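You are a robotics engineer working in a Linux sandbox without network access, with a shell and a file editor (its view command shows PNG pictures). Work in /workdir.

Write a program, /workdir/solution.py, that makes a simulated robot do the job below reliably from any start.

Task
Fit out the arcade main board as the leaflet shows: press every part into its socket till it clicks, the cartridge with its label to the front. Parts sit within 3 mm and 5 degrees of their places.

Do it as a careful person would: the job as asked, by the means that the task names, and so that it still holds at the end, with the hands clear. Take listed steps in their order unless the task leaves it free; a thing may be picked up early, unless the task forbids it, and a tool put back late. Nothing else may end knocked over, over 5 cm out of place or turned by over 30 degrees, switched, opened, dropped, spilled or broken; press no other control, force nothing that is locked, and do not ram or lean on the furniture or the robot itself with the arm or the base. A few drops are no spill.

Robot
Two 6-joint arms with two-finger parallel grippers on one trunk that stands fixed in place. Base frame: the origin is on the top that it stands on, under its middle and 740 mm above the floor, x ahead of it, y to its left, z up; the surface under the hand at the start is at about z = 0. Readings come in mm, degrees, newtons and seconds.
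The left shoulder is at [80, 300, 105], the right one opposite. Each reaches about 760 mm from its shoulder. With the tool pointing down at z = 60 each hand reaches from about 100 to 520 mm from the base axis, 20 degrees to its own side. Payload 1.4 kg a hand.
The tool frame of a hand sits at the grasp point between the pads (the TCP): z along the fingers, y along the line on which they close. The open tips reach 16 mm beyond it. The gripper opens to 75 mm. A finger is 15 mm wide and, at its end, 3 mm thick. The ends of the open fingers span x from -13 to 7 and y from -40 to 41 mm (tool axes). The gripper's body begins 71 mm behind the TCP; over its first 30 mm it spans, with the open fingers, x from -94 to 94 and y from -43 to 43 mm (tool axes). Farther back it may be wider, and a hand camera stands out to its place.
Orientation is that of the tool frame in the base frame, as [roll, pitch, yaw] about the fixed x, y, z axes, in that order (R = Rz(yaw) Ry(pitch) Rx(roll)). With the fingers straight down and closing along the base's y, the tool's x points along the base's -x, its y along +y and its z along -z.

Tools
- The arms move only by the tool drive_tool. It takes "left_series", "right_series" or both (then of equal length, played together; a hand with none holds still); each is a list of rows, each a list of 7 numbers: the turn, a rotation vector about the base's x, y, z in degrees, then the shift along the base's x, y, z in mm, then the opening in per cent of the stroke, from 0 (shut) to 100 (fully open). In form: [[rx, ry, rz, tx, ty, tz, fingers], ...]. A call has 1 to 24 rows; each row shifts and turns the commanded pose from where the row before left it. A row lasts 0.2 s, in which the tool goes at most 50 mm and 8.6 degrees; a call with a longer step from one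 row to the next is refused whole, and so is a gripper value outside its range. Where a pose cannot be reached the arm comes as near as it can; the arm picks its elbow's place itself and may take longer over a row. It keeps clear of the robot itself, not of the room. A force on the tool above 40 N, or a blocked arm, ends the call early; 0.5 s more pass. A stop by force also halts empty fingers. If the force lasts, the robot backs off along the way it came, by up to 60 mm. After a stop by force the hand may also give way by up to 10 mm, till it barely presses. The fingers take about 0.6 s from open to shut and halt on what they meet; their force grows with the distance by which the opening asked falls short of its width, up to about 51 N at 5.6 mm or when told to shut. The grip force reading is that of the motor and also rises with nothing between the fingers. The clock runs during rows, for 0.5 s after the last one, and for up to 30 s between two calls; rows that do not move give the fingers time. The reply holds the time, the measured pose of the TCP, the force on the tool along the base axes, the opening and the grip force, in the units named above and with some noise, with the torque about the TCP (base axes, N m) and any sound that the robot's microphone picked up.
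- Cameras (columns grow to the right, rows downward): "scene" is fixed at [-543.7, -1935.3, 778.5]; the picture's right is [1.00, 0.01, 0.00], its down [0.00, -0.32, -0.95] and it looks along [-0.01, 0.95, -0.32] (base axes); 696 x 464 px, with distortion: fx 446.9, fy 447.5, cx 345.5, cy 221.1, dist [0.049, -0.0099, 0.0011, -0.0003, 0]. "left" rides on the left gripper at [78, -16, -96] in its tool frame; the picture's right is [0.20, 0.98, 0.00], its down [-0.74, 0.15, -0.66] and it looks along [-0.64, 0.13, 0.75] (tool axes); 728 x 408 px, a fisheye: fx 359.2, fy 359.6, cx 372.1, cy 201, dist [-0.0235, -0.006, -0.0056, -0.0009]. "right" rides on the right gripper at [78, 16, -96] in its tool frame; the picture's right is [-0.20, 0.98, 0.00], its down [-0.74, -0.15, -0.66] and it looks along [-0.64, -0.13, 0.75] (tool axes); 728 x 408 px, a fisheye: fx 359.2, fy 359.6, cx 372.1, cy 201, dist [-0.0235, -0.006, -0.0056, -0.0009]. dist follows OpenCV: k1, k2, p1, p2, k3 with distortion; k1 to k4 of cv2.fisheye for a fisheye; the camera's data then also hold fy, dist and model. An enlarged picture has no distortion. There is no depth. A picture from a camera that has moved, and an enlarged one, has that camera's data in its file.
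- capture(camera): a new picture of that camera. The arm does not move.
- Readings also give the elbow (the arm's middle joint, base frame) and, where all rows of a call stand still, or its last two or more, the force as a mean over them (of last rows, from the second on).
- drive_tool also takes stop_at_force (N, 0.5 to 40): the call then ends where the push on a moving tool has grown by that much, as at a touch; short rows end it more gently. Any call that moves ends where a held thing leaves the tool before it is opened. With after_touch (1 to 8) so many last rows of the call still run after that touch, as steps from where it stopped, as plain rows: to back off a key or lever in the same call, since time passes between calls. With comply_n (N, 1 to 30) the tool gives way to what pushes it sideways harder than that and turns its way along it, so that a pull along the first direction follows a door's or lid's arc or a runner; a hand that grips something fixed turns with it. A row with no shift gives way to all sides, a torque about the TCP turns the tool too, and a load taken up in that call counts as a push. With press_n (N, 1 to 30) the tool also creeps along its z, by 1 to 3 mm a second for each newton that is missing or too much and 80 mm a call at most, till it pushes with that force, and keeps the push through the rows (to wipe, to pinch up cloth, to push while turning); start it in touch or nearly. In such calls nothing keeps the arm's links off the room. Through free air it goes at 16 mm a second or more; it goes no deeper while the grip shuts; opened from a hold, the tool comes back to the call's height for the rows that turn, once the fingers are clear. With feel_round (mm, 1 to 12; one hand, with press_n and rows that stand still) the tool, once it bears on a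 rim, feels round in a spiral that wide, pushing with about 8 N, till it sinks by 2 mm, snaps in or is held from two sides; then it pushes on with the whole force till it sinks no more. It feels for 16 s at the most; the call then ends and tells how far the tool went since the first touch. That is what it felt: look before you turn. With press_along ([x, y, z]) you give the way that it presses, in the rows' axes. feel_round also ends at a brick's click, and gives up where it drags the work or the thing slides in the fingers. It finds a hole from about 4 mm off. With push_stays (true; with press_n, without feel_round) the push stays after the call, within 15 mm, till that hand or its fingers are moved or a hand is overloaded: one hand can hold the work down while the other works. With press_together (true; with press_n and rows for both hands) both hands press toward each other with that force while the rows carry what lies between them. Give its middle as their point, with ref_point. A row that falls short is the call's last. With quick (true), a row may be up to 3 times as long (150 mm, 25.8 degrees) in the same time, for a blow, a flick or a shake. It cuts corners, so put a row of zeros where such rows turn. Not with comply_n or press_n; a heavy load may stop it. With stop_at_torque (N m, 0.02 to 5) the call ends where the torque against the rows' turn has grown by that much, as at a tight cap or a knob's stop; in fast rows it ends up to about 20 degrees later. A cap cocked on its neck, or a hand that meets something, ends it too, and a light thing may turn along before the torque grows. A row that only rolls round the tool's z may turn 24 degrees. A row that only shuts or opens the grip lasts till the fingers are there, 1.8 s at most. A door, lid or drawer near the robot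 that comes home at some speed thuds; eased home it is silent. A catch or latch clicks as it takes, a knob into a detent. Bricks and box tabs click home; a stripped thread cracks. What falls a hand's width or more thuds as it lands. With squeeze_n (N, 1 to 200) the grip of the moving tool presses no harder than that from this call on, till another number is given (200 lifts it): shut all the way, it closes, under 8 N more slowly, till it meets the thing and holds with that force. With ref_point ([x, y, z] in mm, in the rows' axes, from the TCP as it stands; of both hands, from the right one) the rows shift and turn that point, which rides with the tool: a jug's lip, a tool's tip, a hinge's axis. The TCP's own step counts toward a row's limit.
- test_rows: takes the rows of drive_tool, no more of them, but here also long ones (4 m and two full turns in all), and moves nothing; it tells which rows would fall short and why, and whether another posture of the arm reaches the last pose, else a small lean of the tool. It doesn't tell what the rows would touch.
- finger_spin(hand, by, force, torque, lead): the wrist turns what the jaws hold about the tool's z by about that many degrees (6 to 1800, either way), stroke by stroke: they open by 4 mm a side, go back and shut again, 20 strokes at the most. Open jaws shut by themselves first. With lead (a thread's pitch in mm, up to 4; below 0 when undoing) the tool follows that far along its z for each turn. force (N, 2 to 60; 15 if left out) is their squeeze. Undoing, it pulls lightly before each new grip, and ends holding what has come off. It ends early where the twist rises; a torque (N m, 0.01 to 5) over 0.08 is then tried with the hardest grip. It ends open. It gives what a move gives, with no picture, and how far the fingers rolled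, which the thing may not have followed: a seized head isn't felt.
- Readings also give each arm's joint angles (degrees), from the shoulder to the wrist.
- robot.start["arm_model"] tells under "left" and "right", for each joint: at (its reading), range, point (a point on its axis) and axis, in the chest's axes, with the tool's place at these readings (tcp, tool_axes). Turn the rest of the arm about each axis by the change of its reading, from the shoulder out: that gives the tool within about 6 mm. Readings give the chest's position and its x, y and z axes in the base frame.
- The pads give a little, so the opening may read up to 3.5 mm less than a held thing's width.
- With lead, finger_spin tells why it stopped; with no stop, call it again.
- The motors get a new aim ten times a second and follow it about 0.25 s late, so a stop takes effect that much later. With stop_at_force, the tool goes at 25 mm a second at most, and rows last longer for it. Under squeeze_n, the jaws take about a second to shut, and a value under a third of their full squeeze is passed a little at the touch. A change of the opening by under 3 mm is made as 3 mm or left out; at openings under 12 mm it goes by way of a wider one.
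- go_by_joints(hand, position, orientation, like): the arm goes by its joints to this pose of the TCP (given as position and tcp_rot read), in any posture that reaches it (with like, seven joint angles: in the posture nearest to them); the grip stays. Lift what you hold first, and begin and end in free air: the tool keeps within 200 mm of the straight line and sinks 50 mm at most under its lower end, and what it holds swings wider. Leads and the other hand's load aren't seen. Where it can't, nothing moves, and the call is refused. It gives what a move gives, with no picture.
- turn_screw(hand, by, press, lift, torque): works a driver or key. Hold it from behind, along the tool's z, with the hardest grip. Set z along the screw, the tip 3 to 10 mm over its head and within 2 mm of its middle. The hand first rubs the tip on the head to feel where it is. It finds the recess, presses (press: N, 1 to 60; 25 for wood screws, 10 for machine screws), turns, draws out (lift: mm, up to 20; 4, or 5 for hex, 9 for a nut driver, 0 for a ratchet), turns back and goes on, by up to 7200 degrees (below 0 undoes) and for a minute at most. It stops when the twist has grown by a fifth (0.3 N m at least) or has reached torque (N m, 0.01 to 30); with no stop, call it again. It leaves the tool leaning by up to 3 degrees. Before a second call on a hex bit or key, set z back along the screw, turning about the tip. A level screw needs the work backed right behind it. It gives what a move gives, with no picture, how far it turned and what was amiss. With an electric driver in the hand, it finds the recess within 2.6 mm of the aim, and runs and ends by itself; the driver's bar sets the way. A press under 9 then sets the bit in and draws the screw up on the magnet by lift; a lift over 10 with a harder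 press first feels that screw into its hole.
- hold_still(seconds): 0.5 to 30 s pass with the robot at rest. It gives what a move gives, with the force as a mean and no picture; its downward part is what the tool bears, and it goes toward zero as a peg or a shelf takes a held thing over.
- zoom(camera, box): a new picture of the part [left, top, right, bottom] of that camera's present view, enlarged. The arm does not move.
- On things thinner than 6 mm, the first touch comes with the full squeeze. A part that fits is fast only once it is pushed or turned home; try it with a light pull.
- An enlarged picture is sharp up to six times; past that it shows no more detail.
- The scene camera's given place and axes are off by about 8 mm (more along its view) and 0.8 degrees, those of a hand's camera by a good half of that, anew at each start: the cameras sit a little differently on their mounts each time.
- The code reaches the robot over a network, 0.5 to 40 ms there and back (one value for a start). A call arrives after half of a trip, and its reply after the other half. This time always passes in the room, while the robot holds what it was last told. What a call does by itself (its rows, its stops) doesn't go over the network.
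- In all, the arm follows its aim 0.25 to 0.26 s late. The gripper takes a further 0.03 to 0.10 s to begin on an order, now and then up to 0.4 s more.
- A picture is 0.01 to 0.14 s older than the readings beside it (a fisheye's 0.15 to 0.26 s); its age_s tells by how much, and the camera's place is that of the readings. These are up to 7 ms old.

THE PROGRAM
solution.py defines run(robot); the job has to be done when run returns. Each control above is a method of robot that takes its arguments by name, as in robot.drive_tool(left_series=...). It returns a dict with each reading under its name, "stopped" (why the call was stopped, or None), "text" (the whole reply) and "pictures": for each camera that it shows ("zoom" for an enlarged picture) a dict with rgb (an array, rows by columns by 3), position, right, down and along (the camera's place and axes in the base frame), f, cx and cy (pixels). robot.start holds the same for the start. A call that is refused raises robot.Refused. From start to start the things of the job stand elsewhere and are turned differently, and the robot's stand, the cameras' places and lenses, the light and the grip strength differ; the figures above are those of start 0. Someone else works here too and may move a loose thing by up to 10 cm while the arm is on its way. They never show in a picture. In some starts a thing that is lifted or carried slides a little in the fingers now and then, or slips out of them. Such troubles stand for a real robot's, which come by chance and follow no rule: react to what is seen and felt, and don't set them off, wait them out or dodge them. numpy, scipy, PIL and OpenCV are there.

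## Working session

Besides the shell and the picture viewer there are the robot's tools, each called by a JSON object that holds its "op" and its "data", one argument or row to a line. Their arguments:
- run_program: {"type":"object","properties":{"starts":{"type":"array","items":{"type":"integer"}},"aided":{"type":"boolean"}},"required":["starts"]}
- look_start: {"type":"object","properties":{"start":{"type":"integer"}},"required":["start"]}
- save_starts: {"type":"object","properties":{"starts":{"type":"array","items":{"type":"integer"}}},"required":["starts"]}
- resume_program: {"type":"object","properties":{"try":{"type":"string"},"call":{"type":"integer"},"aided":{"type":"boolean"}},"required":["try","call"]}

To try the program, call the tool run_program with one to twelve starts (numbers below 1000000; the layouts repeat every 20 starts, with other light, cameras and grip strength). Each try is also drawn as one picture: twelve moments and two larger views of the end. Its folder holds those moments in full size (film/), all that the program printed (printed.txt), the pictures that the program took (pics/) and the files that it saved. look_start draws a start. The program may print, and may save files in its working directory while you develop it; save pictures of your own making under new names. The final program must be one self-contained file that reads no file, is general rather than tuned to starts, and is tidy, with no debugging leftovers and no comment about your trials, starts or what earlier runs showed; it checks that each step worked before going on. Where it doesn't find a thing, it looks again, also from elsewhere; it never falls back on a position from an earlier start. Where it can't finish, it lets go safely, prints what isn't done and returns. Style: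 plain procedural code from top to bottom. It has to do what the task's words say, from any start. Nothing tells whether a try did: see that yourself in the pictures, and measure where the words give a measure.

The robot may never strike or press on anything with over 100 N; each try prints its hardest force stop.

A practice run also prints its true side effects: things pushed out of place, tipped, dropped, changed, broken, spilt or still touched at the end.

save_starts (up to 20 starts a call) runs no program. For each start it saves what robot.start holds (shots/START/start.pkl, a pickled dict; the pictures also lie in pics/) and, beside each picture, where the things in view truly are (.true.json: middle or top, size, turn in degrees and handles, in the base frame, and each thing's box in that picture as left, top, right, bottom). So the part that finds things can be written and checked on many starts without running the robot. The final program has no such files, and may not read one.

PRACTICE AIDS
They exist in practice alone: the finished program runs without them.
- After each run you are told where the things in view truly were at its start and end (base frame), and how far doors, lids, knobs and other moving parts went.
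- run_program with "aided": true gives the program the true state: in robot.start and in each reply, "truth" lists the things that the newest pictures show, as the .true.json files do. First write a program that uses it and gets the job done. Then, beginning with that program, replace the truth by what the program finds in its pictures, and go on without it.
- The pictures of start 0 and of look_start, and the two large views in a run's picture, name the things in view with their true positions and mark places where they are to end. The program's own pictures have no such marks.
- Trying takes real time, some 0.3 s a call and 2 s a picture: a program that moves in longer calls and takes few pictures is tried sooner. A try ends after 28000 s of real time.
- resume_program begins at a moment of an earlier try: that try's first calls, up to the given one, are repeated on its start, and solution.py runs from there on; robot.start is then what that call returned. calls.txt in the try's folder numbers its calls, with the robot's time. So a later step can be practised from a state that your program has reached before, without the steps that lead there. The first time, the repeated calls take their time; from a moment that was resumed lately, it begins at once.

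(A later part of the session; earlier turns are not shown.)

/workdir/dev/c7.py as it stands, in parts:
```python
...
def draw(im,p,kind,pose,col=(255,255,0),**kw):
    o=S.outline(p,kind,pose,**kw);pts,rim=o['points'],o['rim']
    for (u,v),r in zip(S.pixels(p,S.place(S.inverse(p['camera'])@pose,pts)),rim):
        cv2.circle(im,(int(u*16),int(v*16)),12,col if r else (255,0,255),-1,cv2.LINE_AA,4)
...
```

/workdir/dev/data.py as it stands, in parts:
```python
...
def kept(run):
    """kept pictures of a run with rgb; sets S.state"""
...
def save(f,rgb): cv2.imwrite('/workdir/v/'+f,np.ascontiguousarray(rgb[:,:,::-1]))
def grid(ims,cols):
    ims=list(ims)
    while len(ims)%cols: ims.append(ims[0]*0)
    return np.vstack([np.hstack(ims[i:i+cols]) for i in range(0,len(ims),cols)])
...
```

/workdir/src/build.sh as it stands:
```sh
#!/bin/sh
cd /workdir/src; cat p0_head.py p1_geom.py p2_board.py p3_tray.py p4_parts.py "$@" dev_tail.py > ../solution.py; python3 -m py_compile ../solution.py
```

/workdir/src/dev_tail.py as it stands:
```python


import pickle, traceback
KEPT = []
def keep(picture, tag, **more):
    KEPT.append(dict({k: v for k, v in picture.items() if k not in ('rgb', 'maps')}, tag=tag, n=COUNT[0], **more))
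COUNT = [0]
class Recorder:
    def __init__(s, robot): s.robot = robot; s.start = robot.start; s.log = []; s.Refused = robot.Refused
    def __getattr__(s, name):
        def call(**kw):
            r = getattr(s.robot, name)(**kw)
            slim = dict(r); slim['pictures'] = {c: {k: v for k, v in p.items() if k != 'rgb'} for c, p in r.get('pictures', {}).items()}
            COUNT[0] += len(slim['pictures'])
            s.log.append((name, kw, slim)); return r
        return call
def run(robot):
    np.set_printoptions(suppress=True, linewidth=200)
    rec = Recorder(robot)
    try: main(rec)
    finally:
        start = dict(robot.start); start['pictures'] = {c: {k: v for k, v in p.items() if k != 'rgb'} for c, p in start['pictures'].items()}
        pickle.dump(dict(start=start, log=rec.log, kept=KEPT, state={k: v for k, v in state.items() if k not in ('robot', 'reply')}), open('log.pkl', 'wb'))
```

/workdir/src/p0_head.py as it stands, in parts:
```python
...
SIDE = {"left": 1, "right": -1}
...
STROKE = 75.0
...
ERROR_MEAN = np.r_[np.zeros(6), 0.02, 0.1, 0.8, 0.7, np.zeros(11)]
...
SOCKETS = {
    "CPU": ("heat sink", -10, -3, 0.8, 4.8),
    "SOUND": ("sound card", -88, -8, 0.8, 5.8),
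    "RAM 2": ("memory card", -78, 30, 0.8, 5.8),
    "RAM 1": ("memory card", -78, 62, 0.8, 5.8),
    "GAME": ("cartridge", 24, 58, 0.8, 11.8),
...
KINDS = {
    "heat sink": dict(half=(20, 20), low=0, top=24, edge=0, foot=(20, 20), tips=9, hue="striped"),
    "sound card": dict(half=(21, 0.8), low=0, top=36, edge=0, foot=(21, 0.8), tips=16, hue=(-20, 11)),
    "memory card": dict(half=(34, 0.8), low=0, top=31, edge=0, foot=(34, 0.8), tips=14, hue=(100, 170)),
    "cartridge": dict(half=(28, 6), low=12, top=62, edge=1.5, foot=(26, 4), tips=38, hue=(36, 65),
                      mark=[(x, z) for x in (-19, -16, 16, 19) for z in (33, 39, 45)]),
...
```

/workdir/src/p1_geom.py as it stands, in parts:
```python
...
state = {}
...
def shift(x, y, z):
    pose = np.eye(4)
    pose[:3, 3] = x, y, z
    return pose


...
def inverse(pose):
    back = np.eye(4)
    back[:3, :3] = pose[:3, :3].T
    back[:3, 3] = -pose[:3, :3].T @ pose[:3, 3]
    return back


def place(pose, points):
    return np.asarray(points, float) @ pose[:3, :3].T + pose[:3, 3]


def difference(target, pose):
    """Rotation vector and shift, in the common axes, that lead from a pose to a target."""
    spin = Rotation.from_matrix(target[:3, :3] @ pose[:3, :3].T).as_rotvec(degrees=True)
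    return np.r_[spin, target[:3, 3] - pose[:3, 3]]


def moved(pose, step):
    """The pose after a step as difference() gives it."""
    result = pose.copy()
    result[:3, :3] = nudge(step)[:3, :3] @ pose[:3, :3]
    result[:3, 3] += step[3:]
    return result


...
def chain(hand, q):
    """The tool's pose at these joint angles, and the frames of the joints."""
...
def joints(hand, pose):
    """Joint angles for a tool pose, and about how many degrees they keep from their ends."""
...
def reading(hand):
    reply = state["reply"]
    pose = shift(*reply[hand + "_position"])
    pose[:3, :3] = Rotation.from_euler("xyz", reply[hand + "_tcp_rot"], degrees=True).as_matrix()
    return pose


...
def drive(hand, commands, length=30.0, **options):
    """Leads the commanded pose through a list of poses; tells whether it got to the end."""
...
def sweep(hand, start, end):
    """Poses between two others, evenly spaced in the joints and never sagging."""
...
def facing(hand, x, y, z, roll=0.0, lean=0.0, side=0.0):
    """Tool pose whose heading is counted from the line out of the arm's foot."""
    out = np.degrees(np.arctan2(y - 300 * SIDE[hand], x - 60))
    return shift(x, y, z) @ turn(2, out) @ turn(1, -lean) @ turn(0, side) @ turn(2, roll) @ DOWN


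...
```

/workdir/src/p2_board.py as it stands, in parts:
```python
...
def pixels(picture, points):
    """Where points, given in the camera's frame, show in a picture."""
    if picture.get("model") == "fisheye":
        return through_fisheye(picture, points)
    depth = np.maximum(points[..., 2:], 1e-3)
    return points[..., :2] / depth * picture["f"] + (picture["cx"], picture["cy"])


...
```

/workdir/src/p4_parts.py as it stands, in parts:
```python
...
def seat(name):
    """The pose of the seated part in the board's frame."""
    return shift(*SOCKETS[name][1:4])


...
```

{"op": "run_program", "data": {
  "starts": [0]
}}

```text
start 0: the program ran to its end; ended at 310 s after 122 calls; force stops 0; side effects: none; picture: runs/011_start0/film.png
truly, at the start (base frame, mm): arcade main board middle [408.0, -53.0, 16.0], turned -89.0 degrees; volume knob middle [420.0, -393.0, 14.0], turned -90.0 degrees; large heat sink middle [325.0, 143.0, 17.0], turned -90.0 degrees; memory card middle [436.0, 221.0, 21.0], turned -90.0 degrees; memory card middle [380.0, 221.0, 21.0], turned -90.0 degrees; sound card middle [320.0, 227.0, 23.0], turned -90.0 degrees; blue relay middle [310.0, -297.0, 20.0], turned -90.0 degrees; blue relay middle [310.0, -345.0, 20.0], turned -90.0 degrees; blue relay middle [310.0, -393.0, 20.0], turned -90.0 degrees; red fuse middle [358.0, -345.0, 16.0], turned -90.0 degrees; orange fuse middle [358.0, -297.0, 16.0], turned -90.0 degrees; terminal plug middle [420.0, -297.0, 17.0], turned -90.0 degrees; terminal plug middle [420.0, -345.0, 17.0], turned -90.0 degrees; wireless dongle middle [358.0, -393.0, 23.0], turned -90.0 degrees; game cartridge middle [415.0, 140.0, 36.0], turned -90.0 degrees; component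 tray middle [370.0, -345.0, 7.0], turned -90.0 degrees
truly, at the end (base frame, mm): arcade main board middle [408.0, -53.0, 16.0], turned -89.0 degrees; volume knob middle [420.0, -393.0, 14.0], turned -90.0 degrees; large heat sink middle [325.0, 143.0, 17.0], turned -90.0 degrees; memory card middle [436.0, 221.0, 21.0], turned -90.0 degrees; memory card middle [380.0, 221.0, 21.0], turned -90.0 degrees; sound card middle [320.0, 227.0, 23.0], turned -90.0 degrees; blue relay middle [310.0, -297.0, 20.0], turned -90.0 degrees; blue relay middle [310.0, -345.0, 20.0], turned -90.0 degrees; blue relay middle [310.0, -393.0, 20.0], turned -90.0 degrees; red fuse middle [358.0, -345.0, 16.0], turned -90.0 degrees; orange fuse middle [358.0, -297.0, 16.0], turned -90.0 degrees; terminal plug middle [420.0, -297.0, 17.0], turned -90.0 degrees; terminal plug middle [420.0, -345.0, 17.0], turned -90.0 degrees; wireless dongle middle [358.0, -393.0, 23.0], turned -90.0 degrees; game cartridge middle [415.0, 140.0, 36.0], turned -90.0 degrees; card tray middle [370.0, 185.0, 7.0], turned -90.0 degrees
(270, 0) plain mean [ 0.15 -0.14 -0.27  0.45  0.75 -0.29] sd [0.24 0.17 0.05 0.74 0.49 1.22] | dq [ 0.   -0.04  0.14 -0.05  0.2  -0.28] [0.11 0.34 0.29 0.26 0.   0.11]
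(270, 0) lead mean [-0.37  0.04 -0.31 -0.78 -0.64  0.47] sd [0.22 0.09 0.05 0.37 0.52 1.24] | dq [-0.08 -0.28  0.27 -0.27 -0.24 -0.23] [0.04 0.22 0.26 0.23 0.09 0.07]
(270, 0) d6 mean [-0.07 -0.15  0.    1.3   0.01  0.33] sd [0.08 0.08 0.07 0.4  0.45 0.39] | dq [ 0.12  0.04 -0.16 -0.02  0.08 -0.11] [0.05 0.18 0.28 0.18 0.08 0.08]
(270, 0) d6slow mean [ 0.04 -0.07 -0.09  2.56 -0.39  0.2 ] sd [0.12 0.11 0.11 0.51 0.56 0.74] | dq [ 0.22  0.45 -0.75  0.28  0.08 -0.31] [0.07 0.13 0.27 0.18 0.11 0.1 ]
(270, 0) d12 mean [ 0.13 -0.19 -0.14  2.86 -0.27  0.52] sd [0.12 0.08 0.05 0.51 0.46 0.34] | dq [ 0.2   0.49 -0.88  0.39  0.23 -0.34] [0.08 0.06 0.1  0.1  0.08 0.1 ]
(270, 0) d16slow mean [ 0.06 -0.24 -0.19  2.55 -0.51  0.85] sd [0.11 0.08 0.06 0.28 0.48 0.64] | dq [ 0.14  0.4  -0.83  0.34  0.23 -0.32] [0.04 0.11 0.24 0.18 0.09 0.09]
still [0.   0.   0.   0.   0.05 0.  ]
(380, 200) plain mean [ 0.21 -0.03 -0.1   2.26 -0.22 -0.25] sd [0.08 0.19 0.07 0.47 0.92 1.53] | dq [-0.03  0.56 -0.73  0.21  0.21 -0.06] [0.15 0.27 0.29 0.25 0.03 0.15]
(380, 200) lead mean [ 0.22  0.21 -0.5   1.53 -1.38 -1.42] sd [0.04 0.19 0.13 0.49 0.57 1.05] | dq [-0.25  0.71 -0.63  0.19  0.14 -0.24] [0.1  0.22 0.23 0.18 0.05 0.08]
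(380, 200) d6 mean [ 0.31 -0.05 -0.18  1.91 -0.43  0.55] sd [0.08 0.06 0.08 0.31 0.5  0.17] | dq [-0.13  0.5  -0.82  0.37  0.31 -0.04] [0.1  0.12 0.16 0.1  0.07 0.1 ]
(380, 200) d6slow mean [ 0.33 -0.14 -0.23  2.48 -0.43  0.23] sd [0.06 0.15 0.08 0.46 0.27 0.67] | dq [-0.13  0.55 -0.84  0.26  0.36 -0.1 ] [0.03 0.14 0.16 0.11 0.08 0.09]
(380, 200) d12 mean [ 0.27 -0.06 -0.29  2.13 -0.31 -0.24] sd [0.07 0.05 0.11 0.3  0.21 0.4 ] | dq [-0.1   0.52 -0.69  0.19  0.28 -0.18] [0.05 0.07 0.12 0.08 0.08 0.08]
(380, 200) d16slow mean [ 0.41  0.   -0.3   2.49 -0.47 -0.67] sd [0.07 0.08 0.05 0.36 0.35 0.49] | dq [-0.16  0.72 -0.84  0.25  0.39 -0.14] [0.07 0.13 0.19 0.12 0.07 0.06]
still [0.   0.   0.   0.04 0.   0.  ]
```

```bash
cd /workdir/src; cat > t_dither.py <<'E'


def bent(hand, end, dq):
    q = joints(hand, end)[0]
    return moved(end, difference(chain(hand, q + dq)[0], chain(hand, q)[0]))


EDGES = np.array([[-0.2, -0.4, -1.0, -0.3, -0.3, -0.3], [0.2, 0.7, 0.2, 0.6, 0.3, 0.3]])


def creep(hand, end, length, gain=0.5):
    here = reading(hand)
    q, goal = joints(hand, here)[0], joints(hand, end)[0]
    edges = state["edges"]
    lead = edges.mean(0) + (edges[1] - edges[0]) / 2 * np.clip((goal - q) / 0.06, -1, 1)
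    first, last = bent(hand, here, 0.7 * lead + 0.3 * edges.mean(0)), bent(hand, end, lead)
    count = int(np.linalg.norm((end - here)[:3, 3]) / length) + 2
    drive(hand, [moved(first, difference(last, first) * i / count) for i in range(count + 1)])
    now = joints(hand, reading(hand))[0]
    seen = joints(hand, last)[0] - now
    for j in range(6):
        side = int(goal[j] > q[j])
        if abs(goal[j] - q[j]) > 0.06:
            edges[side, j] += gain * (seen[j] - edges[side, j])
    if SHOW: print("     want", (goal - q).round(2), "got", (now - q).round(2), "seen", seen.round(2))


def main(robot):
    global SHOW
    state.update(robot=robot, reply=robot.start, board=None, views=[], spell=0, tips={}, mount={}, trays={},
                 parts=[], filled=[], grasps={}, busy=None, clicked=False)
    for key, value in dict(opening=STROKE, errors=ERROR_MEAN, calibrated=False, held=None, slack=np.zeros(6)).items():
        state[key] = dict.fromkeys(SIDE, value)
    state["command"] = {hand: reading(hand) for hand in SIDE}
    rng = np.random.default_rng(1)
    hand = "left"
    state["edges"] = EDGES.copy()
    for x, y in ((270, 0), (380, 200)):
        home = facing(hand, x, y, 100)
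        drive(hand, [*sweep(hand, reading(hand), home), home])
        for length in (2.0, 0.7):
            res = []
            for i in range(9):
                SHOW = i in (4, 5) and length < 1
                end = shift(*rng.uniform(-3, 3, 3)) @ home
                row = []
                for k in range(3):
                    creep(hand, end, length)
                    row.append(difference(end, reading(hand))[3:])
                end = shift(0, 0, -5) @ end
                creep(hand, end, length)
                row.append(difference(end, reading(hand))[3:])
                res.append(row)
            print((x, y), length, "rms", *np.sqrt(np.mean(np.square(res), 0)).round(2))
            print(state["edges"].round(2))
E
./build.sh t_dither.py
```

```text
(no output)
```

{"op": "run_program", "data": {
  "starts": [0]
}}

```text
start 0: the program ran to its end; ended at 248 s after 146 calls; force stops 0; side effects: none; picture: runs/012_start0/film.png
truly, at the start (base frame, mm): arcade main board middle [408.0, -53.0, 16.0], turned -89.0 degrees; volume knob middle [420.0, -393.0, 14.0], turned -90.0 degrees; large heat sink middle [325.0, 143.0, 17.0], turned -90.0 degrees; memory card middle [436.0, 221.0, 21.0], turned -90.0 degrees; memory card middle [380.0, 221.0, 21.0], turned -90.0 degrees; sound card middle [320.0, 227.0, 23.0], turned -90.0 degrees; blue relay middle [310.0, -297.0, 20.0], turned -90.0 degrees; blue relay middle [310.0, -345.0, 20.0], turned -90.0 degrees; blue relay middle [310.0, -393.0, 20.0], turned -90.0 degrees; red fuse middle [358.0, -345.0, 16.0], turned -90.0 degrees; orange fuse middle [358.0, -297.0, 16.0], turned -90.0 degrees; terminal plug middle [420.0, -297.0, 17.0], turned -90.0 degrees; terminal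 plug middle [420.0, -345.0, 17.0], turned -90.0 degrees; wireless dongle middle [358.0, -393.0, 23.0], turned -90.0 degrees; game cartridge middle [415.0, 140.0, 36.0], turned -90.0 degrees; component tray middle [370.0, -345.0, 7.0], turned -90.0 degrees
truly, at the end (base frame, mm): arcade main board middle [408.0, -53.0, 16.0], turned -89.0 degrees; volume knob middle [420.0, -393.0, 14.0], turned -90.0 degrees; large heat sink middle [325.0, 143.0, 17.0], turned -90.0 degrees; memory card middle [436.0, 221.0, 21.0], turned -90.0 degrees; memory card middle [380.0, 221.0, 21.0], turned -90.0 degrees; sound card middle [320.0, 227.0, 23.0], turned -90.0 degrees; blue relay middle [310.0, -297.0, 20.0], turned -90.0 degrees; blue relay middle [310.0, -345.0, 20.0], turned -90.0 degrees; blue relay middle [310.0, -393.0, 20.0], turned -90.0 degrees; red fuse middle [358.0, -345.0, 16.0], turned -90.0 degrees; orange fuse middle [358.0, -297.0, 16.0], turned -90.0 degrees; terminal plug middle [420.0, -297.0, 17.0], turned -90.0 degrees; terminal plug middle [420.0, -345.0, 17.0], turned -90.0 degrees; wireless dongle middle [358.0, -393.0, 23.0], turned -90.0 degrees; game cartridge middle [415.0, 140.0, 36.0], turned -90.0 degrees; card tray middle [370.0, 185.0, 7.0], turned -90.0 degrees
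5 -0.34]
     want [ 0.22 -0.01  0.35 -0.45 -0.1  -0.02] got [ 0.24 -0.04  0.81 -0.56 -0.   -0.04] seen [ 0.15  0.28 -0.72  0.02 -0.2  -0.22]
     want [-0.03  0.04 -0.45  0.12 -0.1   0.02] got [-0.02  0.06 -0.14  0.18 -0.1   0.02] seen [ 0.05  0.46 -0.9   0.2  -0.15 -0.09]
     want [-0.   -0.07  0.89 -1.22  0.   -0.01] got [ 0.   -0.12  0.52 -0.8  -0.1  -0.  ] seen [ 0.08  0.01 -0.12 -0.46  0.08 -0.18]
     want [ 0.18  1.07 -2.32  1.25  0.1  -0.19] got [ 0.05  0.72 -1.72  0.9   0.2  -0.05] seen [ 0.3   0.96 -1.34  0.58 -0.   -0.51]
     want [ 0.13  0.35 -0.6   0.35 -0.1  -0.14] got [ 0.01  0.09 -0.09  0.11 -0.   -0.01] seen [ 0.36  1.05 -1.54  0.65 -0.25 -0.58]
     want [ 0.13  0.26 -0.5   0.24 -0.1  -0.13] got [ 0.16  0.41 -0.69  0.38 -0.3  -0.56] seen [ 0.27  0.77 -1.11  0.39  0.   -0.09]
     want [-0.03 -0.21  1.41 -1.3   0.2   0.42] got [-0.04 -0.37  1.63 -1.46  0.2   0.44] seen [ 0.08  0.15 -0.53 -0.09  0.05  0.06]
(270, 0) 0.7 rms [0.6  0.56 0.75] [0.63 0.69 0.95] [0.57 0.95 0.98] [0.72 0.62 0.97]
[[ 0.13  0.41 -1.1  -0.   -0.15 -0.2 ]
 [ 0.27  0.94 -0.89  0.51  0.05  0.05]]
(380, 200) 2.0 rms [0.59 1.06 0.91] [0.56 0.9  0.48] [0.55 0.64 0.57] [0.67 0.68 1.  ]
[[-0.16  0.35 -1.58  0.04 -0.3   0.18]
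 [-0.03  1.18 -0.88  0.54 -0.    0.52]]
     want [-0.47 -0.84  0.28  0.56  0.    0.21] got [-0.55 -0.86  0.36  0.5   0.    0.15] seen [-0.38  0.44 -0.88  0.49 -0.18  0.5 ]
     want [ 0.08  0.02 -0.09  0.06  0.    0.06] got [ 0.2   0.08 -0.07 -0.01  0.   -0.1 ] seen [-0.33  0.8  -1.33  0.53 -0.18  0.64]
     want [-0.12 -0.06 -0.02  0.07 -0.    0.17] got [-0.1  -0.03 -0.31  0.35 -0.    0.1 ] seen [-0.44  0.43 -0.86  0.22 -0.18  0.62]
     want [-0.02  0.03  1.37 -1.39 -0.    0.07] got [ 0.07 -0.01  1.42 -1.52  0.   -0.07] seen [-0.47  0.89 -0.89  0.2  -0.18  0.73]
     want [ 0.26 -0.04 -1.04  1.18 -0.   -0.21] got [ 0.37 -0.21 -0.59  0.5  -0.1  -0.27] seen [-0.38  0.72 -1.77  1.03 -0.08  0.31]
     want [-0.11  0.18 -0.45  0.67  0.1   0.05] got [-0.06  0.06 -0.51  0.65  0.    0.06] seen [-0.49  1.15 -1.49  0.72  0.05  0.64]
     want [-0.05  0.11  0.06  0.03  0.1  -0.  ] got [-0.04  0.13  0.17  0.01  0.1  -0.06] seen [-0.46  1.08 -0.98  0.57 -0.    0.52]
     want [-0.01  0.03  0.96 -1.1  -0.    0.05] got [-0.05 -0.04  1.43 -1.49 -0.   -0.05] seen [-0.37  1.02 -1.33  0.53 -0.15  0.75]
(380, 200) 0.7 rms [0.74 0.62 0.54] [0.59 0.57 0.62] [0.4  0.47 0.57] [0.71 1.04 1.14]
[[-0.52  0.51 -1.69  0.34 -0.3   0.37]
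 [-0.38  1.12 -1.1   0.79  0.04  0.79]]
```

```bash
cd /workdir/src; ./build.sh p5_look.py p6_plan.py p7_work.py; cd ../dev; cat > d1.py <<'E'
from data import *
K,L=kept('010_start40')
print(S.state['errors']['left'][15:],S.state['errors']['right'][15:])
for name,b,h in (('CPU',21,22),('SOUND',35,36),('RAM 2',50,51),('RAM 1',67,68),('GAME',81,82)):
    T=S.inverse(K[b]['tool'])@K[b]['board']@S.seat(name);kind=S.SOCKETS[name][0]
    print(name,K[b]['vias'],'pad point',S.place(T,(0,0,S.KINDS[kind]['tips']+3)),'y axis',T[:3,1]*57.3)
ims=[]
for i,name in ((22,'CPU'),(36,'SOUND'),(51,'RAM 2'),(82,'GAME')):
    from c7 import draw
    p=K[i];im=p['rgb'].copy();draw(im,p,p['kind'],K[i-1]['board']@S.seat(name))
    w=p['width']
    for s in (1,-1):
        for pt in [(x,s*(w/2+t),16) for x in np.linspace(-5.5,5.7,8) for t in (0,2.5)]+[(5.7,s*w/2,z) for z in range(-30,16,2)]:
            u,v=S.pixels(p,S.place(S.inverse(p['camera'])@p['tool'],pt));cv2.circle(im,(int(u*16),int(v*16)),16,(0,255,255),-1,cv2.LINE_AA,4)
    ims.append(cv2.resize(im[::-1,::-1],(700,700)))
save('a.png',grid(ims,2))
E
python3 d1.py
```

```text
[ 0.04 -0.31 -0.1   5.46  2.63 10.73] [ 0.34 -0.1  -0.14 -1.02 -1.74  0.13]
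CPU 20 pad point [2.91 1.05 9.88] y axis [ 0.24 57.3   0.01]
SOUND 12 pad point [-0.62  1.37 11.21] y axis [ 0.55 57.3  -0.04]
RAM 2 15 pad point [ 0.58  1.04 13.24] y axis [ 0.26 57.28  1.31]
RAM 1 10 pad point [-2.44  1.52 11.63] y axis [ 0.04 57.26  2.12]
GAME 20 pad point [-0.01  1.29 12.87] y axis [ 0.44 57.3   0.39]
```

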